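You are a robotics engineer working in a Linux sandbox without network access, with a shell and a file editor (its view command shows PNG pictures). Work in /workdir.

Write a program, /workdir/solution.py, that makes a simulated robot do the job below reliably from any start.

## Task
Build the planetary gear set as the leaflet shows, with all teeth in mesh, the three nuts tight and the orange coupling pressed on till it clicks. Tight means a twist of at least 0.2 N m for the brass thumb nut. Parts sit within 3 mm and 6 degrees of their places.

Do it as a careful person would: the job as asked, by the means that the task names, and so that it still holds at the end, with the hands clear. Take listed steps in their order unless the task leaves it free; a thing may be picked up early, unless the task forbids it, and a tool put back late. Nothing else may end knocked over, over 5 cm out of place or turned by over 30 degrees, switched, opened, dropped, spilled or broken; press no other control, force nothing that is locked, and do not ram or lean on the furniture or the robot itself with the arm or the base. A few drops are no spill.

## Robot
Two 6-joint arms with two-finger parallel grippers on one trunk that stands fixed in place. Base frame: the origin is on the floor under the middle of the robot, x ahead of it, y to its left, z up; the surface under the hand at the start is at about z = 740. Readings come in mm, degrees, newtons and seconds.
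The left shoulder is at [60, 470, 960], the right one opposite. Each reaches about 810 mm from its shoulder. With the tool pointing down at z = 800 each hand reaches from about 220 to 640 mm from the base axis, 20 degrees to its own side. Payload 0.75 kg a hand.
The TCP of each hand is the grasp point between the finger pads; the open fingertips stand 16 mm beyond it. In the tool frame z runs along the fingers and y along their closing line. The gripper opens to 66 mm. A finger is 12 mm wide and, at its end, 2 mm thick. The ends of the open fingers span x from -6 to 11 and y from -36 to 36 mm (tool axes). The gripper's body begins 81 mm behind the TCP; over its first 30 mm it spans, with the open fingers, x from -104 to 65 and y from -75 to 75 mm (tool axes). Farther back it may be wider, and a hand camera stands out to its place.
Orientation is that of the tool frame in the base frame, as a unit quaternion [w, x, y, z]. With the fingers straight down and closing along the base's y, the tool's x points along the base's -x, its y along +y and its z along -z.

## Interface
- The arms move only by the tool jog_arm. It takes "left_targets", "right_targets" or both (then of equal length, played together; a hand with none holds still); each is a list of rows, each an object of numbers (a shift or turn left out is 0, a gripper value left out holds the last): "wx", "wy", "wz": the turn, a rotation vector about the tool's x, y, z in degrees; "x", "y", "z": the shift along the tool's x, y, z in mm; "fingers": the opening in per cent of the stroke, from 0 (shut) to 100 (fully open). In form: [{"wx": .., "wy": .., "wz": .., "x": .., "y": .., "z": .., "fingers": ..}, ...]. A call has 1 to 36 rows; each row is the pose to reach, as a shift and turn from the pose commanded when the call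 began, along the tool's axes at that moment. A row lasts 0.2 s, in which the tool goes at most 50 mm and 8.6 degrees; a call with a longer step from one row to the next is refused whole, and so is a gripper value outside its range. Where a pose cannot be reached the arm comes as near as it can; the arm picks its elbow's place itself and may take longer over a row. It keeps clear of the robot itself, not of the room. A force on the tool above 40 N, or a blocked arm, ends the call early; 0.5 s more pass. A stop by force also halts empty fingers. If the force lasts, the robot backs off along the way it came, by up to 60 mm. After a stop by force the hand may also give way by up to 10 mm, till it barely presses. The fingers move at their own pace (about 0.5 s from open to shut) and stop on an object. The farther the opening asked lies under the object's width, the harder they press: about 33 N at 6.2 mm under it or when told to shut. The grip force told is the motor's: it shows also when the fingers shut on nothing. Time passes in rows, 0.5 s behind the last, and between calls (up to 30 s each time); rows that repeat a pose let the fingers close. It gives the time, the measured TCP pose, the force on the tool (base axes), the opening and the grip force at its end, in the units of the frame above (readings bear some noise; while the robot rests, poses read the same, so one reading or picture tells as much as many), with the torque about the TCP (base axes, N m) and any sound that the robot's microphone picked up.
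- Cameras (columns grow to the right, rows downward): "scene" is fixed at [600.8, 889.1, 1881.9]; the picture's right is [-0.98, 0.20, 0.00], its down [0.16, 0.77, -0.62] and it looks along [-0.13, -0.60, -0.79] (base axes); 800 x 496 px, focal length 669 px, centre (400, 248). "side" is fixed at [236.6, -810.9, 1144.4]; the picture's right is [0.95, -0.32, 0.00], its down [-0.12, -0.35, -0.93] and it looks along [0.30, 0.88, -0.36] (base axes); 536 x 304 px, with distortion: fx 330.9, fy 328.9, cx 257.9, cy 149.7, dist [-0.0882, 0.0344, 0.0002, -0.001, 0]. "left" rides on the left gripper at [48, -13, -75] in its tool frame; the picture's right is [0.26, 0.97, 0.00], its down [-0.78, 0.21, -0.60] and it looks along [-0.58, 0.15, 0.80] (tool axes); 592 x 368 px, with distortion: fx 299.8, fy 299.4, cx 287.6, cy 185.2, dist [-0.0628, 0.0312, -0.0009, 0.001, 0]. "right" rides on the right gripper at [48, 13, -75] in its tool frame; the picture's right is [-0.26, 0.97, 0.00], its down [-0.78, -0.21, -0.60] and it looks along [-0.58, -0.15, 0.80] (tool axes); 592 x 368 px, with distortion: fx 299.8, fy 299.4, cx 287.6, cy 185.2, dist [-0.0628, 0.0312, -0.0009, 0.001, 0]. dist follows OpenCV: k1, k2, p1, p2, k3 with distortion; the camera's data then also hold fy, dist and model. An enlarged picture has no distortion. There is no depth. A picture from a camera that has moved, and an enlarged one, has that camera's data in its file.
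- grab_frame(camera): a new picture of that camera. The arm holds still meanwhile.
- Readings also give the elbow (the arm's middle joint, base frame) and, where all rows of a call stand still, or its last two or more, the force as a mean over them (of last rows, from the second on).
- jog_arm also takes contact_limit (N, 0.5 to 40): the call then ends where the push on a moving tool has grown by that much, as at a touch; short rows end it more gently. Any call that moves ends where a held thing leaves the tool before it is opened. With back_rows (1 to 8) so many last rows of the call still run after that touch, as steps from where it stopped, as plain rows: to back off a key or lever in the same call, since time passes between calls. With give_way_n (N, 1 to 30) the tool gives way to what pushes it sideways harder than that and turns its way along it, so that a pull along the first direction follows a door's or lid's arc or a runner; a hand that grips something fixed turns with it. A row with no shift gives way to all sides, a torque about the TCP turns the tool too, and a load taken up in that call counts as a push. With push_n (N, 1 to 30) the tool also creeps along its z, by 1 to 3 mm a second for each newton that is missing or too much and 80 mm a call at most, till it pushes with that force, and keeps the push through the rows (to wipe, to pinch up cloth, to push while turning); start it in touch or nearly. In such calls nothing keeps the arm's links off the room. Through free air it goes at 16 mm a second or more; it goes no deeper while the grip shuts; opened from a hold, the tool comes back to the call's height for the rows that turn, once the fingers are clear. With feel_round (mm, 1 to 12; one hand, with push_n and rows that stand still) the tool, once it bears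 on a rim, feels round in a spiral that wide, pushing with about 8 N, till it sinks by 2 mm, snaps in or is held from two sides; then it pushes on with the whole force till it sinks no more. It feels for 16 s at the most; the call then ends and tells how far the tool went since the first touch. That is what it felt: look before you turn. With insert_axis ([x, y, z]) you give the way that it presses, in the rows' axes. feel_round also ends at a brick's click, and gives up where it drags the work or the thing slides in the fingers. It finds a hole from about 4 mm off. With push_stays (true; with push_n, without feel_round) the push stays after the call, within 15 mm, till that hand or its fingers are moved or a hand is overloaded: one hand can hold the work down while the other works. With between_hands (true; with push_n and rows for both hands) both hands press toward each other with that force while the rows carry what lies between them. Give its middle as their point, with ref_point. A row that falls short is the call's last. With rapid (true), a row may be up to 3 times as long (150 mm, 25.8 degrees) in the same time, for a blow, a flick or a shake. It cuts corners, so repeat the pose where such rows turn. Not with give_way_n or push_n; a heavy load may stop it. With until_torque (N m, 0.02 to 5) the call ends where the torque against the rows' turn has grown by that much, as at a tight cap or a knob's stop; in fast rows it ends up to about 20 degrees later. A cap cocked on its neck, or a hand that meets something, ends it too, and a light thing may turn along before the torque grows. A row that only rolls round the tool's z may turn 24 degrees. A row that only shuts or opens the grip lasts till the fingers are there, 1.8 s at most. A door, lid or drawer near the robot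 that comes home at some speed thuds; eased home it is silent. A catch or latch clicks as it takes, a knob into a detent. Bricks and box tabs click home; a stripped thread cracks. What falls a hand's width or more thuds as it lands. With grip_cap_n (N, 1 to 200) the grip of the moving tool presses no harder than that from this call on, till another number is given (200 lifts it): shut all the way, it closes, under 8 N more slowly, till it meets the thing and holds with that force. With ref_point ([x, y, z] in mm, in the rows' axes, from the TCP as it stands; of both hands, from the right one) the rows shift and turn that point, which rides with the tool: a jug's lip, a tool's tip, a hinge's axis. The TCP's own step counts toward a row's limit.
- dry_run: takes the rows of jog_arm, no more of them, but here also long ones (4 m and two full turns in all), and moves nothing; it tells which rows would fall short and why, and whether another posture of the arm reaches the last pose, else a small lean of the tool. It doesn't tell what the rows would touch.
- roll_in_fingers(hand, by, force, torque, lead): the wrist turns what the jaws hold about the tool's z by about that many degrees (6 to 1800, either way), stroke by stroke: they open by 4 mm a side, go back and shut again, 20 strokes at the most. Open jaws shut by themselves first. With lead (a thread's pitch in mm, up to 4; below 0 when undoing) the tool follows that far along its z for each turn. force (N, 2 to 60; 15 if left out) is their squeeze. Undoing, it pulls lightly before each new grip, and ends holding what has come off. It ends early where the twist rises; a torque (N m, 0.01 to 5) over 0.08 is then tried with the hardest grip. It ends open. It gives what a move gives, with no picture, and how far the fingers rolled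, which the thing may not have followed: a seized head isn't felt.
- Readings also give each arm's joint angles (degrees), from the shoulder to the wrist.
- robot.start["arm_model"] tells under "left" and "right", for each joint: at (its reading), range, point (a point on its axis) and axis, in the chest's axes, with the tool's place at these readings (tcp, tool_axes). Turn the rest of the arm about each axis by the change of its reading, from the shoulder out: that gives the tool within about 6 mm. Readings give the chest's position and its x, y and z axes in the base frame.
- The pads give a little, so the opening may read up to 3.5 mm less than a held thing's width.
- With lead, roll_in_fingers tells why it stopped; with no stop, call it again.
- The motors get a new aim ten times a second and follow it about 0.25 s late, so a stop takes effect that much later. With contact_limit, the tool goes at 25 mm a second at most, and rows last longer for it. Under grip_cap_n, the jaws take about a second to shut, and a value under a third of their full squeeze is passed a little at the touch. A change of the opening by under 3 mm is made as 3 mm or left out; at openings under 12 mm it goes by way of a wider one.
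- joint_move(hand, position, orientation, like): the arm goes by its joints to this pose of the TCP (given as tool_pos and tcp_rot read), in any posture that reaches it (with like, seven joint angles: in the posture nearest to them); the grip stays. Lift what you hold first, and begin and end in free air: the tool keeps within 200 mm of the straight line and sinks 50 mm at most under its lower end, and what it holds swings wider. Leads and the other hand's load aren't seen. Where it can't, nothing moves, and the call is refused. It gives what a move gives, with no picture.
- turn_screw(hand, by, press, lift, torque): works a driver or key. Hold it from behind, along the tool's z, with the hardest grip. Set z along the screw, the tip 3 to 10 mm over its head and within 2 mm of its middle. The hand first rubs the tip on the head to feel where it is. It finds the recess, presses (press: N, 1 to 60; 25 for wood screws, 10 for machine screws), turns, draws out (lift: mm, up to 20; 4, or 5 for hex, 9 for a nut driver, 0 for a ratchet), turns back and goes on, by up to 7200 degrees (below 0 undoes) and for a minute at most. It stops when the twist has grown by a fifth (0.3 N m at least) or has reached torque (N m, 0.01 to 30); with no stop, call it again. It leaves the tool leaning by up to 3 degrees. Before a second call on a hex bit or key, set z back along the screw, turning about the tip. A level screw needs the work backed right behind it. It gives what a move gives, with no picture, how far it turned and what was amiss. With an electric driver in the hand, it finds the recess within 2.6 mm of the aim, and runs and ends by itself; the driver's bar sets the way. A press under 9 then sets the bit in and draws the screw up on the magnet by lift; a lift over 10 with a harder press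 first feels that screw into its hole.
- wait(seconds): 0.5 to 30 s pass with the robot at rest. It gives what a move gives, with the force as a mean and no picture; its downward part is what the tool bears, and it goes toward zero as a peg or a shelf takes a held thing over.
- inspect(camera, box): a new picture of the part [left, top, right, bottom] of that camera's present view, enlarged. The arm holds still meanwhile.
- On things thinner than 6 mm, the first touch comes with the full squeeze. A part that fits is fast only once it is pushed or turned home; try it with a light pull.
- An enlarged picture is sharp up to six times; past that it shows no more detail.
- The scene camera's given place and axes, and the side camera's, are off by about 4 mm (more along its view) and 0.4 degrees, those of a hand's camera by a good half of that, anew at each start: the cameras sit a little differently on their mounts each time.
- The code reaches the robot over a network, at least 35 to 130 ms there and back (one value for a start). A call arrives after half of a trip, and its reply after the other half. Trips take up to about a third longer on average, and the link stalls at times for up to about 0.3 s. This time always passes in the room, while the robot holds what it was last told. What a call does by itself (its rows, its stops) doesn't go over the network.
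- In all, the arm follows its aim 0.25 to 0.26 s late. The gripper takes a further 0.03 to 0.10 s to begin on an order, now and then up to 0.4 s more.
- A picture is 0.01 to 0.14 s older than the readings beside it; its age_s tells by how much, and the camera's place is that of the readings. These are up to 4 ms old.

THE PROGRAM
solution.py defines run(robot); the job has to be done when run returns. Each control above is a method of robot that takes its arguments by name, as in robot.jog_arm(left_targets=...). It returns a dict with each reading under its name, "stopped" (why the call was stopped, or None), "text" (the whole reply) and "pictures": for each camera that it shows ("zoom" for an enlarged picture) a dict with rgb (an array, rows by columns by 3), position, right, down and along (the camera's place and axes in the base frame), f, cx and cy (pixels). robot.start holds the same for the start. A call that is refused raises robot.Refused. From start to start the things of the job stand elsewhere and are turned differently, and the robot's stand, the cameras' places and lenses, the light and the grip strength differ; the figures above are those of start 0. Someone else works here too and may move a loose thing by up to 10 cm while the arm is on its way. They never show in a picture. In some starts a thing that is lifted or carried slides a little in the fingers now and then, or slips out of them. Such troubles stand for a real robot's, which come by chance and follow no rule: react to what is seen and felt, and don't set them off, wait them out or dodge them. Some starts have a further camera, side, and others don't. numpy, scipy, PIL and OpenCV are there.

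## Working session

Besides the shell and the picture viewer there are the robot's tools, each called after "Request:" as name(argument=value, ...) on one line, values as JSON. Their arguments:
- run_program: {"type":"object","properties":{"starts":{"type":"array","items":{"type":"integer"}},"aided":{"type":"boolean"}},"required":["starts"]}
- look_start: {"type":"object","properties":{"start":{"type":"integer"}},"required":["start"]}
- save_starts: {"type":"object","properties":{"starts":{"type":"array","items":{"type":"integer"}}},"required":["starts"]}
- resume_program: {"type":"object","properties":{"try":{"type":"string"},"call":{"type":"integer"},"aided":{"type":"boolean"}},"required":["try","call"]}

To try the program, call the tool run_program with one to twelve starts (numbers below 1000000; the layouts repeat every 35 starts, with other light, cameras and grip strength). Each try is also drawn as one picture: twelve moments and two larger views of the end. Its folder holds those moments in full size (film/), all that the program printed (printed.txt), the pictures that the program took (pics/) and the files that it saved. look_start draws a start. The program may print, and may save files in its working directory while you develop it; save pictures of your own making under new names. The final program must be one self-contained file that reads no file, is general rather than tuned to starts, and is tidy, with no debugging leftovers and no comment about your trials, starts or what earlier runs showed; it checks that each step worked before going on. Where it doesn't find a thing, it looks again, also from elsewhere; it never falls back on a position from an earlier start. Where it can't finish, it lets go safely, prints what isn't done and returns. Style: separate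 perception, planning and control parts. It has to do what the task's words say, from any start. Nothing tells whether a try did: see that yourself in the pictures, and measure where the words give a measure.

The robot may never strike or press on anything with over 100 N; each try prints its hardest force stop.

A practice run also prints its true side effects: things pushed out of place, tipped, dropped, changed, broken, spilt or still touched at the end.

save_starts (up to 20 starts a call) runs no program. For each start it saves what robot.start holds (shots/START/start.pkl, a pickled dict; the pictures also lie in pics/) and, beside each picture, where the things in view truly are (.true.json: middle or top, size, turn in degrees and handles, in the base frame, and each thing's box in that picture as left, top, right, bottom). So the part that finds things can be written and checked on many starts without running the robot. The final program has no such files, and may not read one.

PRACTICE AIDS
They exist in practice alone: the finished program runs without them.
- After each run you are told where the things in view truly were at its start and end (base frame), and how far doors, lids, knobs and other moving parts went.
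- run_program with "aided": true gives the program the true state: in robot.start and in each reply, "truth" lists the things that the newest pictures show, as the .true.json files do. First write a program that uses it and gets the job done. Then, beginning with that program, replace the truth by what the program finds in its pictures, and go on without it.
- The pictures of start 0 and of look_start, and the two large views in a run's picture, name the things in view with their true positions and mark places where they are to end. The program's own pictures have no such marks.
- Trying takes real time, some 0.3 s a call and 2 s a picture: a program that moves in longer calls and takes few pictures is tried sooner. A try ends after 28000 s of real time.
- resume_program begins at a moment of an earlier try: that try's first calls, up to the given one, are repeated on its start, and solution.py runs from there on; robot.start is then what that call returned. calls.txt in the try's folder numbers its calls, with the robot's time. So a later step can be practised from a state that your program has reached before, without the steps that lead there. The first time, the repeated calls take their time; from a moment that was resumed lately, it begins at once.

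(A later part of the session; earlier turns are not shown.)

```bash
cd /workdir; cat src/a_geometry.py src/b_kinematics.py src/f_calib.py src/j_arm.py
```

```text
"""Builds the planetary gear set with two soft arms and their hand cameras.

Parts of the file: geometry, the parts' shapes, perception, planning, control, and the job itself.
Lengths are in mm and angles in degrees unless a name says otherwise. A pose is a 4 x 4 matrix.
"""
import collections
import copy
import functools
import itertools
import math
import re

import cv2
import numpy as np
from scipy.spatial import ConvexHull, cKDTree
from scipy.spatial.transform import Rotation

cv2.setNumThreads(1)

# ======================================================================== geometry

UP = np.array([0.0, 0.0, 1.0])


def turn(vector):
    """Rotation matrix of a rotation vector given in degrees."""
    return cv2.Rodrigues(np.radians(np.asarray(vector, float)))[0]


def turn_vector(matrix):
    """Rotation vector, in degrees, of a rotation matrix."""
    return Rotation.from_matrix(matrix).as_rotvec(degrees=True)


def about_x(angle):
    return turn([angle, 0, 0])


def about_y(angle):
    return turn([0, angle, 0])


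def about_z(angle):
    return turn([0, 0, angle])


def pose(rotation=None, position=(0, 0, 0)):
    matrix = np.eye(4)
    if rotation is not None:
        matrix[:3, :3] = rotation
    matrix[:3, 3] = position
    return matrix


def inverse(matrix):
    return pose(matrix[:3, :3].T, -matrix[:3, :3].T @ matrix[:3, 3])


def apply(matrix, points):
    return np.asarray(points, float) @ matrix[:3, :3].T + matrix[:3, 3]


def shifted(matrix, by):
    return pose(matrix[:3, :3], matrix[:3, 3] + by)


def twist_pose(twist):
    """Pose of a shift and a rotation vector, given as six numbers."""
    return pose(turn(twist[3:]), twist[:3])


def pose_twist(matrix):
    return np.r_[matrix[:3, 3], turn_vector(matrix[:3, :3])]


def unit(vector):
    vector = np.asarray(vector, float)
    return vector / max(np.linalg.norm(vector), 1e-9)


def polar(radius, angle, z=0.0):
    return np.array([radius * math.cos(math.radians(angle)), radius * math.sin(math.radians(angle)), z])


def bearing_of(vector):
    return math.degrees(math.atan2(vector[1], vector[0]))


def yaw_of(matrix):
    return bearing_of(matrix[:3, 0])


def wrap(angle, period=360.0):
    return (angle + period / 2) % period - period / 2


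def angle_between(a, b):
    return math.degrees(math.acos(np.clip(unit(a) @ unit(b), -1, 1)))


def aligning(a, b):
    """The smallest rotation that takes direction a to direction b."""
    return turn(unit(np.cross(a, b)) * angle_between(a, b))


def tilt_of(matrix):
    return angle_between(UP, matrix[:3, 2])


def upright(position, yaw=0.0):
    return pose(about_z(yaw), position)


def ball(centre, radius):
    """Six points that span a ball."""
    return centre + radius * np.vstack([np.eye(3), -np.eye(3)])


def gaps_to(outline, points):
    """How far each of the points lies outside the convex hull of an outline, seen from above."""
    planes = ConvexHull(outline[:, :2]).equations
    return (points[..., :2] @ planes[:, :2].T + planes[:, 2]).max(-1)


def between(start, end, step=30.0, swing=6.0):
    """Poses from start to end, at most step and swing apart."""
    shift, rotation = end[:3, 3] - start[:3, 3], turn_vector(end[:3, :3] @ start[:3, :3].T)
    count = max(1, math.ceil(np.linalg.norm(shift) / step), math.ceil(np.linalg.norm(rotation) / swing))
    return [pose(turn(rotation * k) @ start[:3, :3], start[:3, 3] + shift * k) for k in np.arange(1, count + 1) / count]


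# ======================================================================== the arms' geometry

TABLE = 740.0
DOWN = np.diag([-1.0, 1.0, -1.0])                  # the tool with its fingers straight down
POINTING = np.array([[0, 0, 1.0], [0, 1, 0], [-1, 0, 0]])
SHOULDERS = {'left': np.array([60.0, 470.0, 960.0]), 'right': np.array([60.0, -470.0, 960.0])}
UPPER_ARM, FOREARM, HAND = np.array([59.55, 0.0, 300.0]), 300.0, 199.73
JOINT_LOW, JOINT_HIGH = np.array([-150, -90, 19, -120, 9, -165]), np.array([150, 69, 150, 120, 122, 165])
MOUNTS = {'left': twist_pose([47.79, -12.69, -74.18, -31.146, -23.974, 72.444]),      # the cameras, in the tool's frame
          'right': twist_pose([47.63, 12.66, -75.35, -25.665, -33.362, 100.802])}
STROKE, TIP = 66.0, 16.0                           # the gripper's opening; the fingertips beyond the TCP


def chain(side, joints):
    """The tool's pose at these joint angles, and a point on each joint's axis with its direction."""
    shoulder, waist = SHOULDERS[side], about_z(joints[0])
    upper = waist @ about_y(joints[1])
    elbow = shoulder + upper @ UPPER_ARM
    fore = upper @ about_y(joints[2] - 90) @ about_x(joints[3])
    wrist = elbow + fore[:, 0] * FOREARM
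    hand = fore @ about_y(joints[4]) @ about_x(joints[5])
    points = np.array([shoulder, shoulder, elbow, elbow, wrist, wrist])
    axes = np.array([UP, waist[:, 1], waist[:, 1], fore[:, 0], fore[:, 1], hand[:, 0]])
    return pose(hand @ POINTING, wrist + hand[:, 0] * HAND), points, axes


def solve_joints(side, tool):
    """Joint angles for a pose of the tool; beyond the arm's reach, those of the stretched arm."""
    x, y, z = tool[:3, 3] - tool[:3, 2] * HAND - SHOULDERS[side]
    upper, bend = math.hypot(*UPPER_ARM), math.atan2(UPPER_ARM[0], UPPER_ARM[2])
    span = min(max(math.hypot(x, y, z), 20.0), upper + FOREARM - 1e-6)
    lift = math.acos((upper ** 2 + span ** 2 - FOREARM ** 2) / (2 * upper * span)) + math.atan2(z, math.hypot(x, y))
    inner = math.acos((upper ** 2 + FOREARM ** 2 - span ** 2) / (2 * upper * FOREARM))
    arm = np.degrees([math.atan2(y, x), math.pi / 2 - bend - lift, math.pi - inner + bend])
    m = (about_z(arm[0]) @ about_y(arm[1] + arm[2] - 90)).T @ tool[:3, :3] @ POINTING.T
    wrist = [math.atan2(m[1, 0], -m[2, 0]), math.acos(min(max(m[0, 0], -1), 1)), math.atan2(m[0, 1], m[0, 2])]
    return np.r_[arm, np.degrees(wrist)]


def within_limits(joints):
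    return bool(np.all(joints > JOINT_LOW) and np.all(joints < JOINT_HIGH))


def shoulder_load(side, joints, weight=0.0):
    """The torque, in N m, with which the arm and a weight in its hand bear on the shoulder."""
    tool, points, _ = chain(side, joints)
    return np.array([points[2], points[4], tool[:3, 3]] - points[0]) @ polar(1, joints[0]) @ [9.2, 12.5, weight] / 1000


def trunk_gap(tool):
    """How far the gripper stays in front of the space that the robot keeps free round its own body."""
    points = apply(tool, Gripper.UNDERSIDE[:10])
    return float(np.min(points[:, 0] - np.interp(points[:, 2], (820, 980), (188, 110))))


def leaning(heading, lean=0.0):
    """The tool with its camera's side away from heading and its fingers leaning toward heading."""
    return about_z(heading) @ about_y(-lean) @ DOWN


def twists_at(frame, points, axes):
    """Twists, in this frame, of turning by one degree about each of the axes."""
    shifts = np.radians(np.cross(axes, frame[:3, 3] - points))
    return np.hstack([shifts @ frame[:3, :3], axes @ frame[:3, :3]]).T


def twists_from(frame, other):
    """The matrix that takes a small twist in the other frame to the same motion in this frame."""
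    shifts = np.vstack([frame[:3, :3].T @ other[:3, :3], np.zeros((3, 3))])
    return np.hstack([shifts, twists_at(frame, other[:3, 3], other[:3, :3].T)])


class ArmModel:
    """Where an arm's tool and camera truly are: errors of its base, its joints' zeros and its camera's mount."""

    SPREAD = np.array([5, 5, 2, 0.4, 0.4, 0.4, 1, 1, 1.5, 3, 3, 3, 2, 2, 2, 0.25, 0.25, 0.25])

    def __init__(self, side):
        self.side = side
        self.adopt(np.zeros(18))

    def adopt(self, errors):
        shoulder = pose(position=SHOULDERS[self.side])
        self.errors, self.zeros = errors, errors[6:12]
        self.base = shoulder @ twist_pose(errors[:6]) @ inverse(shoulder)
        self.mount = MOUNTS[self.side] @ twist_pose(errors[12:])

    def tool(self, joints):
        return self.base @ chain(self.side, joints + self.zeros)[0]

    def joints_for(self, tool):
        return solve_joints(self.side, inverse(self.base) @ tool) - self.zeros

    def reaches(self, tool):
        joints = self.joints_for(tool)
        return within_limits(joints) and within_limits(joints + self.zeros) and trunk_gap(chain(self.side, joints)[0]) > 0

    def bent(self, tool, least):
        """The pose itself, or one tipped down till the wrist is bent this far: a straight wrist would have to flip over."""
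        for _ in range(60):
            joints = self.joints_for(tool)
            if joints[4] + min(0.0, self.zeros[4]) > least and abs(joints[3]) < 135:
                break
            tool = pose(turn(polar(1, joints[0] + 90)) @ tool[:3, :3], tool[:3, 3])
        return tool

    def sensitivity(self, joints, frame):
        """How each error moves the camera, as twists in the given frame."""
        tool, points, axes = chain(self.side, joints + self.zeros)
        return np.hstack([twists_from(frame, pose(position=SHOULDERS[self.side])),
                          twists_at(frame, apply(self.base, points), axes @ self.base[:3, :3].T),
                          twists_from(frame, self.base @ tool @ self.mount)])


class Calibration:
    """Works out both arms' errors and the housing's places from the pictures in which the housing was measured."""

    READING_NOISE = np.diag(np.square([0.25, 0.25, 0.25, 0.05, 0.05, 0.05]))

    def __init__(self, models):
        self.models, self.places, self.sightings = models, [], []

    @property
    def housing(self):
        return self.places[-1]

    def housing_moved(self, roughly):
        self.places.append(upright([roughly[0, 3], roughly[1, 3], TABLE], yaw_of(roughly)))

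    def add(self, model, joints, seen, information):
        noise = 4 * np.linalg.inv(information + 1e-4 * np.eye(6)) + self.READING_NOISE
        self.sightings.append((self.models.index(model), len(self.places) - 1, joints, seen, np.linalg.inv(noise)))
        self.solve()

    def solve(self):
        size = 36 + 3 * len(self.places)
        stiffness = np.r_[np.tile(ArmModel.SPREAD, 2), np.full(size - 36, 100.0)] ** -2
        for trust in (1e6, 100.0, 25.0, 25.0):
            errors = np.concatenate([model.errors for model in self.models] + [np.zeros(size - 36)])
            normal, pull = np.diag(stiffness), -stiffness * errors
            for arm, place, joints, seen, weight in self.sightings:
                model, housing = self.models[arm], self.places[place]
                misfit = pose_twist(inverse(housing) @ model.tool(joints) @ model.mount @ seen)
                slope = np.zeros((6, size))
                slope[:, 18 * arm:18 * arm + 18] = model.sensitivity(joints, housing)
                slope[:, 36 + 3 * place:39 + 3 * place] = -np.eye(6)[:, [0, 1, 5]]
                weighted = slope.T @ weight / (1 + misfit @ weight @ misfit / trust)
                normal += weighted @ slope
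                pull -= weighted @ misfit
            self.covariance = np.linalg.inv(normal)
            step = self.covariance @ pull
            for arm, model in enumerate(self.models):
                model.adopt(model.errors + step[18 * arm:18 * arm + 18])
            self.places = [place @ upright([x, y, 0], yaw) for place, (x, y, yaw) in zip(self.places, step[36:].reshape(-1, 3))]


# ======================================================================== control

class Arm:
    """One arm with its gripper and camera. It is told true poses, and makes up for the joints' sag and friction."""

    STIFFNESS = np.array([1.05, 4.0, 4.0, 1.0, 2.5, 0.5])        # of the joints, in N m a degree

    def __init__(self, robot, model):
        self.robot, self.model, self.side = robot, model, model.side
        start = robot.start['pictures'][self.side]
        self.lens = float(start['f']), np.array([start['cx'], start['cy']]), np.array(start['rgb'].shape[1::-1])
        self.extra_sag, self.extra_friction, self.sounds = np.zeros(6), np.zeros(6), []
        self.note(robot.start)
        self.lose_track()

    def read_pose(self, reply):
        w, x, y, z = reply[self.side + '_tcp_rot']
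        return pose(Rotation.from_quat([x, y, z, w]).as_matrix(), reply[self.side + '_tool_pos'])

    def note(self, reply):
        self.reply, self.joints = reply, solve_joints(self.side, self.read_pose(reply))
        self.width, self.force = reply[self.side + '_gripper_width'], np.array(reply[self.side + '_wrist_force'])
        self.sounds += re.findall(r'\w+', str(reply.get('heard', '')))

    @property
    def tool(self):
        return self.model.tool(self.joints)

    def droop(self, joints):
        """How far each joint sags from its command, and how far friction makes it trail."""
        load = shoulder_load(self.side, joints)
        sag = np.array([0, 0.139 * load + 0.06, 0.35, 0, 0, 0]) + self.extra_sag
        friction = np.array([0.12, 0.315 + 0.062 * abs(load), 0.3, 0.1, 0.25, 0.15]) + self.extra_friction
        return sag, np.maximum(friction, 0.03)

    def lose_track(self, stopped=False):
        """Guesses the commanded pose after a call that changed it by itself."""
        sag = 0 if stopped else self.droop(self.joints)[0]
        self.command, self.tracked = chain(self.side, self.joints - sag)[0], False

    def anchor(self):
        """In free air: tells the commanded pose outright, so that it is known again."""
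        if not self.tracked:
            x, y, z, w = Rotation.from_matrix(self.command[:3, :3]).as_quat()
            try:
                self.note(self.robot.joint_move(hand=self.side, position=self.command[:3, 3].tolist(),
                                                orientation=[float(w), float(x), float(y), float(z)]))
                self.tracked = True
            except self.robot.Refused:
                pass

    def send(self, commands, opening=None, **options):
        """Plays commanded poses as rows; gives the reason if the call was stopped."""
        steps = []
        for command in commands:
            steps += between(steps[-1] if steps else self.command, command, 48, 8.3)
        for first in range(0, len(steps), 36):
            rows = [dict(zip(('x', 'y', 'z', 'wx', 'wy', 'wz'), pose_twist(inverse(self.command) @ step).tolist()))
                    for step in steps[first:first + 36]]
            if opening is not None:
                rows[0]['fingers'] = float(np.clip(100 * opening / STROKE, 0, 100))
            self.note(self.robot.jog_arm(**{self.side + '_targets': rows}, **options))
            self.command = steps[first:first + 36][-1]
            if self.reply['stopped']:
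                self.lose_track(stopped=True)
                return self.reply['stopped']
            if 'out of reach' in self.reply['text']:
                self.lose_track()
                return 'out of reach'
        return None

    def lead_for(self, joints, force):
        """How far the joints' commands must lead for the fingertips to push with this force."""
        tool, points, axes = chain(self.side, joints)
        return np.cross(axes, apply(tool, Gripper.PINCH) - points) @ force / 1000 / self.STIFFNESS

    def follow(self, path, free=True, forces=None, **options):
        """Takes the tool along true poses, a row each, pushing with the given forces if any.

        Moves in free air teach the arm its sag and friction.
        """
        sag, friction = self.droop(self.joints)
        last = self.joints
        way = np.clip((solve_joints(self.side, self.command) + sag - last) / friction, -1, 1)
        commands = []
        for tool, force in zip(path, itertools.repeat(np.zeros(3)) if forces is None else forces):
            goal = self.model.joints_for(self.model.bent(tool, 6))
            (sag, friction), lead = self.droop(goal), self.lead_for(goal, force)
            way, last = np.clip(way + (goal - last) / 0.04, -1, 1), goal
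            commands.append(chain(self.side, goal - sag + lead + np.clip(way + lead / 0.07, -1, 1) * friction)[0])
        stopped = self.send(commands, **options)
        if free and forces is None and not stopped and np.abs(self.joints - last).max() < 5:
            miss = (self.joints - last) * (np.abs(way) > 0.99)
            scatter = np.clip(miss, -0.3, 0.3)
            self.extra_sag = np.clip(self.extra_sag + 0.3 * scatter + 0.8 * (miss - scatter), -4, 4)
            self.extra_friction = np.clip(self.extra_friction - 0.08 * scatter * way, -0.4, 0.5)
        return stopped

    def glide(self, goal, step=12.0, **options):
        """Moves straight to a pose, slowing down toward its end."""
        start = self.tool
        near = between(goal, start, min(step, 4.0), 1.5)[0]
        return self.follow(between(start, near, step) + between(near, goal, 2.0, 0.8), **options)

    def grip(self, opening, **options):
        """Moves the fingers alone."""
        return self.send([self.command], opening, **options)

    def look(self, points=None, margin=0.1):
        """A picture from the hand's camera, enlarged round the given points."""
        focal, centre, size = self.lens
        low, high = np.zeros(2), size
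        if points is not None:
            seen = apply(inverse(self.tool @ self.model.mount), points)
            pixels = np.clip(seen[:, :2] / np.maximum(seen[:, 2:], 1) * focal + centre, 0, size)
            low, high = pixels.min(0), pixels.max(0)
        box = size * np.clip(np.max((high - low) / size) * (1 + 2 * margin), 1 / 6, 1)
        corner = np.clip((low + high - box) / 2, 0, size - box)
        reply = self.robot.inspect(camera=self.side, box=[int(v) for v in np.r_[corner, corner + box]])
        picture = Picture(reply['pictures']['zoom'], self.model, self.width)
        self.joints = picture.joints
        return picture
```

```bash
cd /workdir; cat src/i_plan.py
```

```text
# ======================================================================== planning

Grasp = collections.namedtuple('Grasp', 'cost heading lean side')
Plan = collections.namedtuple('Plan', 'cost action arm thing grasp goal blockers ground', defaults=((), None))
LEANS = (0, 6, 12, 18, 24, 30, 36, 41, 44, 47, 50, 53)
MOST_LOAD = 11.3                                    # N m; the shoulder lifts little more than this
TIGHTNESS = {7.0: 0.0, 4.0: 0.3, 2.0: 1.2, 0.7: 4.0, 0.0: math.inf}
WALLS = {HOUSING: 51.0, RING: 49.9}                 # what is too wide for the gripper is taken by its wall
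EXTRA_MOVE = 3.0                                    # the cost of carrying a part once more


def cheapest(plans):
    return min((plan for plan in plans if plan and plan.cost < math.inf), key=lambda plan: plan.cost, default=None)


def reach_of(side, point):
    return np.linalg.norm((point - SHOULDERS[side])[..., :2], axis=-1)


def viewpoint(model, point, distance, lean=0.0, swing=0.0, roll=0.0, bank=0.0):
    """A pose of the tool, as near to the wish as the arm allows, from which its camera sees a point over the fingertips."""
    heading = bearing_of(point - SHOULDERS[model.side])
    for farther, more, share in itertools.product((0, 40, 80, 140), range(0, 48 - int(lean), 4), (1.0, 0.7, 0.4)):
        rotation = about_z(heading + swing * share) @ about_x(bank * share) @ about_y(-lean - more) @ DOWN @ about_z(roll * share)
        eye = point - rotation @ unit([-0.36, 0, 0.93]) * (distance + farther)
        tool = pose(rotation, eye - rotation @ MOUNTS[model.side][:3, 3])
        if model.reaches(tool) and model.joints_for(tool)[2] > 26 and tool[2, 3] > TABLE + 115 and tool[0, 3] < 590:
            return tool
    return None


def survey_views(model, distance):
    """Poses from which an arm's camera looks down on its share of the table."""
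    sign = np.sign(SHOULDERS[model.side][1])
    aims = [SHOULDERS[model.side] * [1, 1, 0] + polar(radius, sign * angle, TABLE)
            for radius in range(300, 800, 70) for angle in range(-70, 21, 10)]
    views = [viewpoint(model, aim, distance, -12, swing) for aim in aims if aim[0] > 250 for swing in (-35, 0, 35)]
    return [view for view in views if view is not None]


def grasp_pose(kind, placed, heading, lean, side=0):
    """The tool's pose that holds a part at this pose; side tells which side of a wide part's wall is held."""
    rotation, slant, pinch, tips = leaning(heading, lean), math.radians(lean), Gripper.PINCH, kind.grip[1]
    droop = 3 * math.cos(slant) + 5 * math.sin(slant)                  # of the fingertips' corner under the pinch
    if Thing(kind, placed).toppled:
        spot = np.maximum(apply(placed, UP * (tips + 5.5)), [-math.inf, -math.inf, TABLE + 1.5 + droop])
        return pose(rotation, spot - rotation @ pinch)
    if kind is NUT:                                 # it is turned on the wrist's axis, and carried by its upper half
        pinch, tips = (pinch, tips + lean / 8.5) if lean else (pinch * [0, 1, 1], tips)
    spot = polar(side * WALLS.get(kind, 0), heading + 90, tips + droop)
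    tilt = aligning(UP, placed[:3, 2])
    return pose(tilt @ rotation, placed[:3, 3] + tilt @ (spot - rotation @ pinch))


def strain(model, tool, rise, weight):
    """How awkward it is for an arm to take a weight up and down by rise over this pose."""
    poses = tool, shifted(tool, UP * rise)
    if not all(model.reaches(each) for each in poses):
        return math.inf
    joints = np.array([model.joints_for(each) for each in poses])
    load = max(shoulder_load(model.side, each, weight) for each in joints)
    if load > MOST_LOAD:
        return math.inf
    return ((max(0.0, load - MOST_LOAD + 0.9) / 0.5) ** 2 + (max(0.0, 40 - joints[:, 2].min()) / 11) ** 2
            + (joints[0, 5] / 70) ** 2 + max(0.0, 30 - joints[:, 4].min()) / 10)


def grasp_cost(model, kind, placed, grasp, rise, spare, obstacles, weight):
    tool = grasp_pose(kind, placed, *grasp[1:])
    cost = strain(model, tool, rise, weight)
    if cost < math.inf:
        cost += TIGHTNESS[Gripper(min(kind.grip[0] + spare, STROKE)).clearance(tool, obstacles)]
    return cost


def obstacles_round(bench, thing, placed, turning=False):
    """What the gripper must miss when it holds a thing at this pose, with what stands out on that thing itself."""
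    points = np.vstack([bench.obstacles(thing), bench.table.clutter])
    points = points[np.linalg.norm(points[:, :2] - placed[:2, 3], axis=1) < 200]
    if (thing.kind in WALLS or thing.toppled) and not turning:
        crown, held = thing.kind.shape.crown, WALLS.get(thing.kind, 0) + thing.kind.grip[0] / 2
        points = np.vstack([points, apply(placed, crown[np.linalg.norm(crown[:, :2], axis=1) > held + 1 + 4 * thing.toppled])])
    return points


def grasps(model, thing, lean, obstacles, weight):
    """The ways to take a thing with this lean, best first."""
    ahead, wide = bearing_of(thing.position - SHOULDERS[model.side]), thing.kind in WALLS
    angles = np.arange(-105, 106, 7.5 if wide else 15)
    if thing.toppled and tilt_of(thing.pose) < 170:  # the fingers must close across its axis
        angles = wrap(bearing_of(thing.pose[:3, 2]) - ahead + np.array([0, 180]))
    ways = [Grasp(0.0, ahead + angle, lean, side) for angle in angles for side in ((1, -1) if wide else (0,))]

    def cost(way):
        failed = sum(side == model.side and abs(wrap(heading - way.heading)) < 12 for side, heading in thing.failures)
        return lean / 8 + 0.7 * failed + grasp_cost(model, thing.kind, thing.pose, way, 20, 12, obstacles, weight)

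    return sorted(way for way in (way._replace(cost=cost(way)) for way in ways) if way.cost < math.inf)


def plan_move(arms, bench, thing, goals, mounting, leans=LEANS):
    """The best way for one of the arms to take a thing and set it at one of the goals; None if there is none."""
    kind, best = thing.kind, Plan(math.inf, 'mount' if mounting else 'carry', None, thing, None, None)
    rise = kind.catches[0] + 5 if mounting else 25
    here = obstacles_round(bench, thing, thing.pose)
    there = [obstacles_round(bench, thing, goal, not mounting) for goal in goals]
    for lean, arm in itertools.product(leans, arms):
        if lean / 8 >= best.cost or max(reach_of(arm.side, thing.position), min(reach_of(arm.side, goal[:3, 3]) for goal in goals)) > 810:
            continue
        takes = grasps(arm.model, thing, lean, here, kind.weight)
        for goal, obstacles in zip(goals, there) if takes else ():
            ahead = bearing_of(goal[:3, 3] - SHOULDERS[arm.side])
            coarseness = mounting * (max(0.0, reach_of(arm.side, goal[:3, 3]) - 575) / 25) ** 2    # of an arm that is stretched far
            if kind.period and mounting:
                options = [(take, ahead + wrap(take.heading + yaw_of(goal) - yaw_of(thing.pose) - ahead, kind.period) + extra)
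                           for take in takes for extra in (0, -kind.period, kind.period)]
            else:
                options = [(takes[0], ahead + angle) for angle in range(-105, 106, 15)]
            for take, heading in options:
                cost = take.cost + coarseness
                if cost < best.cost and abs(heading - ahead) < 110:
                    cost += grasp_cost(arm.model, kind, goal, take._replace(heading=heading), rise, 6, obstacles, kind.weight)
                    if cost < best.cost:
                        placed = upright(goal[:3, 3], yaw_of(thing.pose) + heading - take.heading)
                        best = best._replace(cost=cost, arm=arm, grasp=take, goal=placed)
    return cheapest([best])


def plan_mounting(arms, bench, thing):
    """The best way to take a part straight to its place."""
    return plan_move(arms, bench, thing, bench.slots(thing.kind), True, (0,) if thing.kind is NUT else LEANS)


def price_of(blockers):
    return sum(EXTRA_MOVE * max(1.0, blocker.kind.weight / 2) for blocker in blockers)


def with_blockers(plan, movable, *later):
    """The plan with those of the movable parts that are in its way or in that of the later plans."""
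    moves, kind = [plan, *later], plan.thing.kind
    tools = [grasp_pose(kind, move.thing.pose, *move.grasp[1:]) for move in moves]
    tools += [move.goal @ inverse(move.thing.pose) @ tool for move, tool in zip(moves, tools)]
    gripper, landing = Gripper(min(kind.grip[0] + 12, STROKE)), apply(plan.goal, kind.shape.crown)
    blockers = [other for other in movable if min(gripper.clearance(tool, other.crown) for tool in tools) < 2
                or plan.action == 'carry' and gaps_to(landing, other.crown).min() < 10]
    swept = np.vstack([apply(tool, Gripper.UNDERSIDE * share) for tool in tools for share in np.linspace(0.2, 1, 5)])
    ground = np.vstack([landing, swept[swept[:, 2] < TABLE + 25 + max([other.kind.height for other in blockers], default=0)]])
    return plan._replace(cost=plan.cost + price_of(blockers), blockers=blockers, ground=ground)


def free_spots(bench, thing, costs_of, count, keep_off=()):
    """A few places on the table, well apart, with room for this thing and the fingers; the cheapest first."""
    radius = 0.8 * thing.kind.radius if thing.kind.period else thing.kind.radius
    spots = TableMap.CELLS[::2, ::2][bench.table.room[::2, ::2] > min(0.6 * radius + 24, 47)]
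    middles = [other.position for other in bench.things if other is not thing]
    taken = np.vstack([bench.obstacles(thing), bench.table.clutter, middles, *keep_off])
    gaps = cKDTree(taken[:, :2]).query(spots[:, :2])[0] - thing.kind.radius
    cramped = (np.maximum(0, 45 - gaps) / 18) ** 2 + (np.maximum(0, 285 - spots[:, 0]) / 22) ** 2
    costs = np.where((gaps > 10) & (spots[:, 0] > 245), costs_of(spots) + cramped, math.inf)
    chosen = []
    while len(chosen) < count and len(spots) and costs.min() < math.inf:
        chosen.append(spots[costs.argmin()])
        costs[np.linalg.norm(spots - chosen[-1], axis=1) < 30] = math.inf
    return chosen


def stretch(side, kind, points):
    """A rough cost of handling a kind of part at these points."""
    reach = reach_of(side, points)
    return (np.maximum(0, reach - 570 + 18 * kind.weight) / 35) ** 2 + (np.maximum(0, 300 - reach) / 35) ** 2


def plan_relay(arms, builder, bench, thing, movable=()):
    """The best way to bring a part to a spot from which the builder mounts it well; the movable parts may have to make way."""
    others = [other for other in bench.things if other is not thing and other not in movable]
    cleared, plans = bench.imagine(others + [thing]), []
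    for arm in [arm for arm in arms if reach_of(arm.side, thing.position) < 810]:
        def costs_of(spots):
            least = min(reach_of(arm.side, thing.position) - 120, 640)
            crowding = sum(price_of([other]) * (np.linalg.norm(spots - other.position, axis=1) < other.kind.radius + thing.kind.radius + 15)
                           for other in movable)
            return (stretch(builder.side, thing.kind, spots) + stretch(arm.side, thing.kind, spots) + crowding
                    + (np.maximum(0, least - reach_of(arm.side, spots)) / 60) ** 2)

        for spot in free_spots(cleared, thing, costs_of, 4):
            first = plan_move([arm], cleared, thing, [upright(spot)], False)
            moved = first and Thing(thing.kind, first.goal)
            if second := first and plan_mounting([builder], bench.imagine(others + [moved]), moved):
                plans.append(with_blockers(first._replace(cost=first.cost + second.cost + EXTRA_MOVE), movable, second))
    return cheapest(plans)


def handover_spots(builder, bench):
    """The places at which both arms can lift the ring gear, if it is on the other arm's side."""
    spots = TableMap.CELLS[::2, ::2][bench.table.room[::2, ::2] > 55]
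    needed = any(ring.position[1] * SHOULDERS[builder.side][1] < 0 for ring in bench.loose(RING))
    return spots[needed & (np.maximum(reach_of('left', spots), reach_of('right', spots)) < 575)]


def handover_cost(gaps):
    """The cost of leaving only these gaps round the places at which the ring gear can be handed over."""
    return (np.maximum(0, RING.radius + 24 - gaps.max(-1)) / 5) ** 2 if gaps.size else 0.0


def plan_clearing(arms, builder, bench, thing, ground):
    """The best way to carry a part off some ground."""
    plans, handovers = [], handover_spots(builder, bench)
    for arm in [arm for arm in arms if reach_of(arm.side, thing.position) < 810]:
        def costs_of(spots):
            gaps = np.linalg.norm(spots[:, None] - handovers, axis=2) - thing.kind.radius
            crowding = handover_cost(np.minimum(gaps, gaps_to(bench.housing.crown, handovers))) * (thing.kind is not RING)
            return (stretch(arm.side, thing.kind, spots) + np.minimum(stretch(builder.side, thing.kind, spots), EXTRA_MOVE)
                    + np.minimum(crowding, 2 * EXTRA_MOVE) + np.linalg.norm(spots - thing.position, axis=1) / 400)

        for spot in free_spots(bench, thing, costs_of, 3, [ground, [thing.position]]):
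            if plan := plan_move([arm], bench, thing, [upright(spot)], False):
                plans.append(plan._replace(cost=plan.cost + costs_of(spot[None])[0]))
    return cheapest(plans)


def resting_place(model, bench, thing, hold, rotation):
    """A free place on the table, and its cost, for the part in an arm's fingers; it is to rest there tilted like this."""
    def costs_of(spots):
        return stretch(model.side, thing.kind, spots) + np.linalg.norm(spots - thing.position, axis=1) / 200

    def cost(placed):
        tool = placed @ inverse(hold)
        total = strain(model, tool, 25, kind.weight) + costs_of(placed[None, :3, 3])[0]
        if total == math.inf:
            return total
        obstacles = obstacles_round(bench, thing, placed, turning=True)
        if tilt_of(placed) > 60:                    # it has yet to be turned up from there
            total += min(grasp_cost(model, kind, placed, Grasp(0.0, bearing_of(-placed[:3, 2]), 47, 0), 20, 20, obstacles, kind.weight), 20)
        return total + TIGHTNESS[Gripper(kind.grip[0] + 10).clearance(tool, obstacles)]

    kind, spots = thing.kind, free_spots(bench, thing, costs_of, 10)
    places = [kind.resting(about_z(yaw) @ rotation, spot) for spot in spots for yaw in range(0, 360, 15)]
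    return min(((cost(place), place) for place in places), key=lambda choice: choice[0], default=(math.inf, None))


def plan_righting(arms, bench, thing):
    """The best way to turn a toppled part up by a quarter turn at most, or else to lay it where that can be done."""
    obstacles, tilt, plans = obstacles_round(bench, thing, thing.pose), tilt_of(thing.pose), []
    for arm, lean in itertools.product(arms, LEANS):
        for take, way in itertools.product(grasps(arm.model, thing, lean, obstacles, thing.kind.weight)[:2], (1, -1, 0)):
            swing = way * min(tilt, 90.0)
            rotation = turn(polar(swing, take.heading + 90)) @ thing.pose[:3, :3]
            cost = take.cost + tilt_of(rotation) / 4
            if abs(lean - swing) < 55 and tilt_of(rotation) < tilt + 1 and cost < min((plan.cost for plan in plans), default=math.inf):
                hold = inverse(grasp_pose(thing.kind, thing.pose, *take[1:])) @ thing.pose
                extra, goal = resting_place(arm.model, bench, thing, hold, rotation)
                plans.append(Plan(cost + extra, 'carry', arm, thing, take, goal))
    return cheapest(plans)


def housing_cost(side, placed):
    """How badly the housing stands for the arm that is to build in it."""
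    farthest = reach_of(side, apply(placed, [[*stud, 0] for stud in STUDS])).max()
    return math.inf if farthest > 582 else (max(0.0, farthest - 545) / 14) ** 2


def plan_drag(arm, bench, thing, cost_at, extra_cost):
    """The best way to draw a thing over the table toward an arm, with the parts that must make way first."""
    inward = bearing_of(SHOULDERS[arm.side] - thing.position)
    rim = thing.crown[ConvexHull(thing.crown[:, :2]).vertices]
    others = [(other, other.crown, gaps_to(rim, other.crown).min()) for other in bench.things if other is not thing
              and (not other.mounted or other is bench.housing) and other.gap_to(thing.position) < 420]
    around = obstacles_round(bench, thing, thing.pose)
    takes = [take for lean in LEANS for take in grasps(arm.model, thing, lean, around, 0.0)]
    plans = []
    for angle in range(-36, 37, 6) if takes else ():
        skews = [abs(wrap(take.heading + 90 * take.side - inward - angle)) * abs(take.side) for take in takes]
        cost, skew, take = min((take.cost + (skew / extra_cost) ** 2, skew, take) for take, skew in zip(takes, skews))
        for distance in range(20, 250, 10):
            shift = polar(distance, inward + angle)
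            goal = shifted(thing.pose, shift)
            if not arm.model.reaches(grasp_pose(thing.kind, goal, *take[1:])):
                break
            overhang = max(0.0, 45 - bench.table.room_at(apply(goal, 0.7 * thing.kind.bounds)).min()) / 15
            total = cost + cost_at(goal) + distance / 60 + (angle / 25) ** 2 + overhang ** 2
            if total == math.inf or overhang >= 3 or total > min((plan.cost for plan in plans), default=math.inf):
                continue
            margin, blockers = 9 + skew * thing.kind.radius / 400, []
            for other, crown, gap in others:
                passing, final = gaps_to(np.vstack([rim, rim + shift]), crown).min(), gaps_to(rim + shift, crown).min()
                if passing < min(margin, gap - 0.5) or other.kind in LEAFLET and final < min(margin + 8, gap):
                    blockers.append(other)
            if all(other in bench.movable() for other in blockers):
                widened = apply(thing.pose, thing.kind.shape.crown[::2] * (1 + margin / 55))
                ground = np.vstack([widened + shift * share for share in np.linspace(0, 1, 5)])
                plans.append(Plan(total + price_of(blockers), 'drag', arm, thing, take, goal, blockers, ground))
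    return cheapest(plans)


def ways_to_take(arms, bench, thing):
    """Poses of the tool that could take a part if the housing and the other parts were out of the way."""
    fixed = bench.imagine([other for other in bench.things if other.kind is PARTS_BLOCK])
    obstacles = obstacles_round(fixed, thing, thing.pose)
    return [grasp_pose(thing.kind, thing.pose, *way[1:]) for lean in LEANS for arm in arms
            for way in grasps(arm.model, thing, lean, obstacles, thing.kind.weight)]


def plan_housing(arms, builder, bench):
    """What it takes to make an arm the builder: a drag of the housing, which may be none, and its cost."""
    def cost_at(placed):
        cost = housing_cost(builder.side, placed)
        if cost < math.inf:
            built = apply(placed, outline)
            shut_in = sum(all(gripper.clearance(tool, built) < 4 for tool in tools) for gripper, tools in far if tools)
            cost += 15 * shut_in + handover_cost(gaps_to(apply(placed, HOUSING.shape.hulls[-1]), handovers))
        return cost

    housing, handovers = bench.housing, handover_spots(builder, bench)
    outline = np.vstack([kind.shape.crown[::3] + UP * kind.seat for kind in (HOUSING, COVER, SUN)])
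    far = [(Gripper(thing.kind.grip[0] + 12), ways_to_take(arms, bench, thing)) for thing in bench.loose() if thing.kind is not RING
           and min(reach_of(arm.side, thing.position) for arm in arms) > 590 and thing.gap_to(housing.position) < 260]
    stay = Plan(cost_at(housing.pose), None, builder, housing, None, housing.pose)
    return cheapest([stay, plan_drag(builder, bench, housing, lambda goal: 2 + cost_at(goal), 22)])


def choose_builder(arms, bench):
    def cost(arm):
        plan = plan_housing(arms, arm, bench)
        fetching = sum(min(stretch(arm.side, thing.kind, thing.position), EXTRA_MOVE) for thing in bench.loose())
        return fetching + (plan.cost if plan else 100 + reach_of(arm.side, bench.housing.position))

    return min(arms, key=cost)


def plan_slide(arms, builder, bench, thing):
    """The best way to draw a part that is too far to be lifted well toward one of the arms."""
    def cost_at(arm, goal):
        return stretch(arm.side, thing.kind, goal[:3, 3]) + 15 * (arm is not builder)

    if min(stretch(arm.side, thing.kind, thing.position) for arm in arms) < 5:
        return None
    return cheapest(plan_drag(arm, bench, thing, functools.partial(cost_at, arm), 60) for arm in arms)


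def plan_rake(arms, bench, thing):
    """The best way to draw the carrier top nearer with a fingertip in one of its holes."""
    obstacles, plans = obstacles_round(bench, thing, thing.pose), []
    for arm, hole, lean in itertools.product(arms, PIN_HOLES, LEANS):
        handle = Thing(TOP_HOLE, thing.pose @ pose(position=[*hole, 0]))
        for take in grasps(arm.model, handle, lean, obstacles, 0.0):
            goal = shifted(handle.pose, polar(-45, take.heading))
            cost = take.cost + grasp_cost(arm.model, TOP_HOLE, goal, take, 20, 12, obstacles, 0.0)
            ground = np.vstack([thing.crown, apply(goal, TOP_HOLE.bounds * 2)])
            blockers = [other for other in bench.things if other is not thing and gaps_to(ground, other.crown).min() < 4]
            if all(other in bench.movable() for other in blockers):
                plans.append(Plan(cost + price_of(blockers), 'rake', arm, thing, take._replace(side=hole), goal, blockers, ground))
    return cheapest(plans)


def plan_part(arms, builder, bench, things):
    """The next step toward mounting one of these like parts; each way round is weighed only if the simpler ones are awkward."""
    plan = cheapest(plan_mounting(arms, bench, thing) for thing in things)
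    things = [plan.thing] if plan else things
    if not plan and things[0].kind is RING and (slide := plan_slide(arms, builder, bench, things[0])):
        return slide
    if not plan or plan.cost > EXTRA_MOVE + 2:
        plan = cheapest([plan] + [plan_relay(arms, builder, bench, thing) for thing in things])
    for thing in things if not plan or plan.cost > 3 * EXTRA_MOVE else ():
        movable = [other for other in bench.movable() if other is not thing]
        straight = plan_mounting(arms, bench.imagine([other for other in bench.things if other not in movable]), thing)
        plan = cheapest([plan, straight and with_blockers(straight, movable), plan_relay(arms, builder, bench, thing, movable)])
    plan = plan or cheapest(plan_slide(arms, builder, bench, thing) for thing in things)
    return plan or (plan_rake(arms, bench, things[0]) if things[0].kind is CARRIER_TOP else None)


def first_step(arms, builder, bench, plan, depth=2):
    """The plan itself, or the first step toward getting a part out of its way."""
    if not plan or not plan.blockers:
        return plan
    step = cheapest(plan_clearing(arms, builder, bench, blocker, plan.ground) for blocker in plan.blockers)
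    if step or not depth:
        return step
    slide = cheapest(plan_slide(arms, builder, bench, blocker) for blocker in plan.blockers)
    return first_step(arms, builder, bench, slide, depth - 1)


def next_step(planner, arms, builder, bench, *arguments):
    """The first step of the planner's best plan whose way can be cleared; None if there is none."""
    bench.stuck = []
    while plan := planner(arms, builder, bench, *arguments):
        if step := first_step(arms, builder, bench, plan):
            return step
        bench.stuck += plan.blockers
    return None


def within_reach(model, tool, weight=0.0):
    """The pose itself, or one as much nearer to the shoulder, farther from the trunk or tipped down as the arm needs."""
    inward = unit((SHOULDERS[model.side] - tool[:3, 3]) * [1, 1, 0])
    for _ in range(60):
        joints = model.joints_for(tool)
        if joints[2] > 22 and shoulder_load(model.side, joints, weight) < MOST_LOAD + 0.2:
            break
        tool = shifted(tool, 3 * inward)
    return model.bent(shifted(tool, [max(0.0, -trunk_gap(chain(model.side, joints)[0])), 0, 0]), 11)


def hover_pose(model, tool, rise, obstacles):
    """A pose at least rise over the tool's, at which the fingers can open all the way."""
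    for extra in range(0, 120, 10):
        hover = within_reach(model, shifted(tool, UP * (rise + extra)))
        if Gripper(STROKE).clearance(hover, obstacles) >= 7:
            break
    return hover


def least_height(tool, load, obstacles):
    """How high the tool must be for the points of load, given in its frame, to pass over the obstacles."""
    points = apply(tool, load)
    under = np.linalg.norm(points[:, None, :2] - obstacles[:, :2], axis=2) < 48
    tops = np.where(under, obstacles[:, 2], TABLE).max(1, initial=TABLE + 10)
    return tool[2, 3] + np.max(tops + 18 - points[:, 2])


def route(model, start, goal, bench, held, hold):
    """A path from start to goal, over the things on the table and in front of what stands behind them."""
    load, weight = Gripper.UNDERSIDE, held.kind.weight if held else 0.0
    if held:
        load = np.vstack([load, apply(hold, held.kind.bounds - UP * held.kind.sway)])
    leave, arrive, clutter = start, goal, bench.table.clutter
    if len(clutter):
        width = 60 + (2 * held.kind.radius if held else 0)
        gaps, nearest = cKDTree(clutter[:, :2]).query(np.linspace(start[:2, 3], goal[:2, 3], 25))
        if gaps.min() < min(width + 30, gaps[0] - 5, gaps[-1] - 5):
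            front = clutter[nearest, 0].min() - width
            leave, arrive = (shifted(end, [min(0.0, front - end[0, 3]), 0, 0]) for end in (start, goal))
    first, last = model.joints_for(leave), model.joints_for(arrive)
    count = math.ceil(max(np.max(np.abs(last - first) / [4, 4, 5, 5, 5, 6]), np.linalg.norm(arrive[:3, 3] - leave[:3, 3]) / 28)) + 1
    across = [pose(model.tool(first + (last - first) * share)[:3, :3], leave[:3, 3] + (arrive - leave)[:3, 3] * share)
              for share in 0.5 - 0.5 * np.cos(np.pi * np.arange(1, count + 1) / count)]
    level = between(start, leave) + across + between(arrive, goal)
    obstacles = bench.obstacles(held)[::3]
    floor = max(least_height(within_reach(model, tool, weight), load, obstacles) for tool in [start] + level)
    up, *level = (within_reach(model, shifted(tool, UP * max(0.0, floor - tool[2, 3])), weight) for tool in [start] + level)
    near = between(goal, level[-1], 5.0)[0]
    return between(start, up, 22) + level + between(level[-1], near, 18) + between(near, goal, 2.0)
```

```bash
cd /workdir; for f in src/*.py; do awk -v f=$(basename $f .py) 'length>120{print f":"NR":"length}' $f; done | tr '\n' ' '; echo; cat dev/lint.py; awk 'length>120{print NR": "$0}' src/c_shape.py; grep -n "covariance" src/*.py dev/h_*.py | head
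```

```text
b_kinematics:98:122 b_kinematics:101:124 c_shape:69:136 c_shape:77:131 c_shape:114:121 c_shape:122:125 d_parts:5:125 d_parts:21:121 d_parts:67:130 d_parts:85:125 d_parts:123:128 d_parts:127:122 d_parts:134:125 d_parts:153:128 d_parts:166:123 e_fit:92:132 e_fit:126:124 e_fit:214:123 e_fit:215:132 e_fit:216:124 e_fit:231:129 e_fit:232:129 f_calib:42:128 g_find:30:130 g_find:51:133 g_find:57:129 g_find:61:122 g_find:65:124 g_find:81:127 g_find:83:123 g_find:89:122 g_find:105:127 g_find:106:127 g_find:115:123 h_bench:12:121 h_bench:48:131 h_bench:73:122 h_bench:84:126 h_bench:101:124 h_bench:111:124 h_bench:145:126 h_bench:163:127 h_bench:195:141 h_bench:196:123 h_bench:199:129 h_bench:206:128 h_bench:212:128 h_bench:221:132 h_bench:222:126 h_bench:226:122 h_bench:227:142 i_plan:23:124 i_plan:26:130 i_plan:84:127 i_plan:110:138 i_plan:115:132 i_plan:117:126 i_plan:124:126 i_plan:149:126 i_plan:176:127 i_plan:182:140 i_plan:213:122 i_plan:214:123 i_plan:224:122 i_plan:235:140 i_plan:247:121 i_plan:251:135 i_plan:317:132 i_plan:351:121 i_plan:353:131 i_plan:358:128 i_plan:368:128 i_plan:395:121 i_plan:435:132 i_plan:441:124 k_hand:96:124 k_hand:177:123 k_hand:207:132 k_hand:237:138 k_hand:359:121 k_hand:366:122 k_hand:410:127 k_hand:418:125 k_hand:445:123 l_job:12:134 l_job:28:122 l_job:29:125 l_job:56:127 l_job:63:130 l_job:104:127 l_job:162:123 
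import sys,symtable,builtins
src=open(sys.argv[1]).read(); top=symtable.symtable(src,'x','exec'); g={s.get_name() for s in top.get_symbols() if s.is_assigned() or s.is_imported() or s.is_namespace()}|set(dir(builtins))
def walk(t):
    for s in t.get_symbols():
        if s.is_global() and s.is_referenced() and s.get_name() not in g: print('undefined',s.get_name(),'in',t.get_name())
    for c in t.get_children(): walk(c)
walk(top)
69:         flats = [(x, y, high) for x0, x1, y0, y1, high in self.slabs for x in np.linspace(x0 + 5, x1 - 5, 12) for y in (y0 + 5, y1 - 5)]
77:                 + [np.array(list(itertools.product((x0, x1), (y0, y1), (0, high))), float) for x0, x1, y0, y1, high in self.slabs])
114:         self.corners = np.array([(x, y, z) for z, x0, x1, y0, y1 in sections for x in (x0, x1) for y in (y0, y1)], float)
122:         return np.where(rate <= -1e-9, crossing, 0).max(1, initial=0) < np.where(rate > -1e-9, crossing, 1).min(1, initial=1)
src/e_fit.py:185:        """Draws a shape onto the picture's edges. It may leave its prior pose as the covariance loose allows."""
src/f_calib.py:38:            self.covariance = np.linalg.inv(normal)
src/f_calib.py:39:            step = self.covariance @ pull
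```

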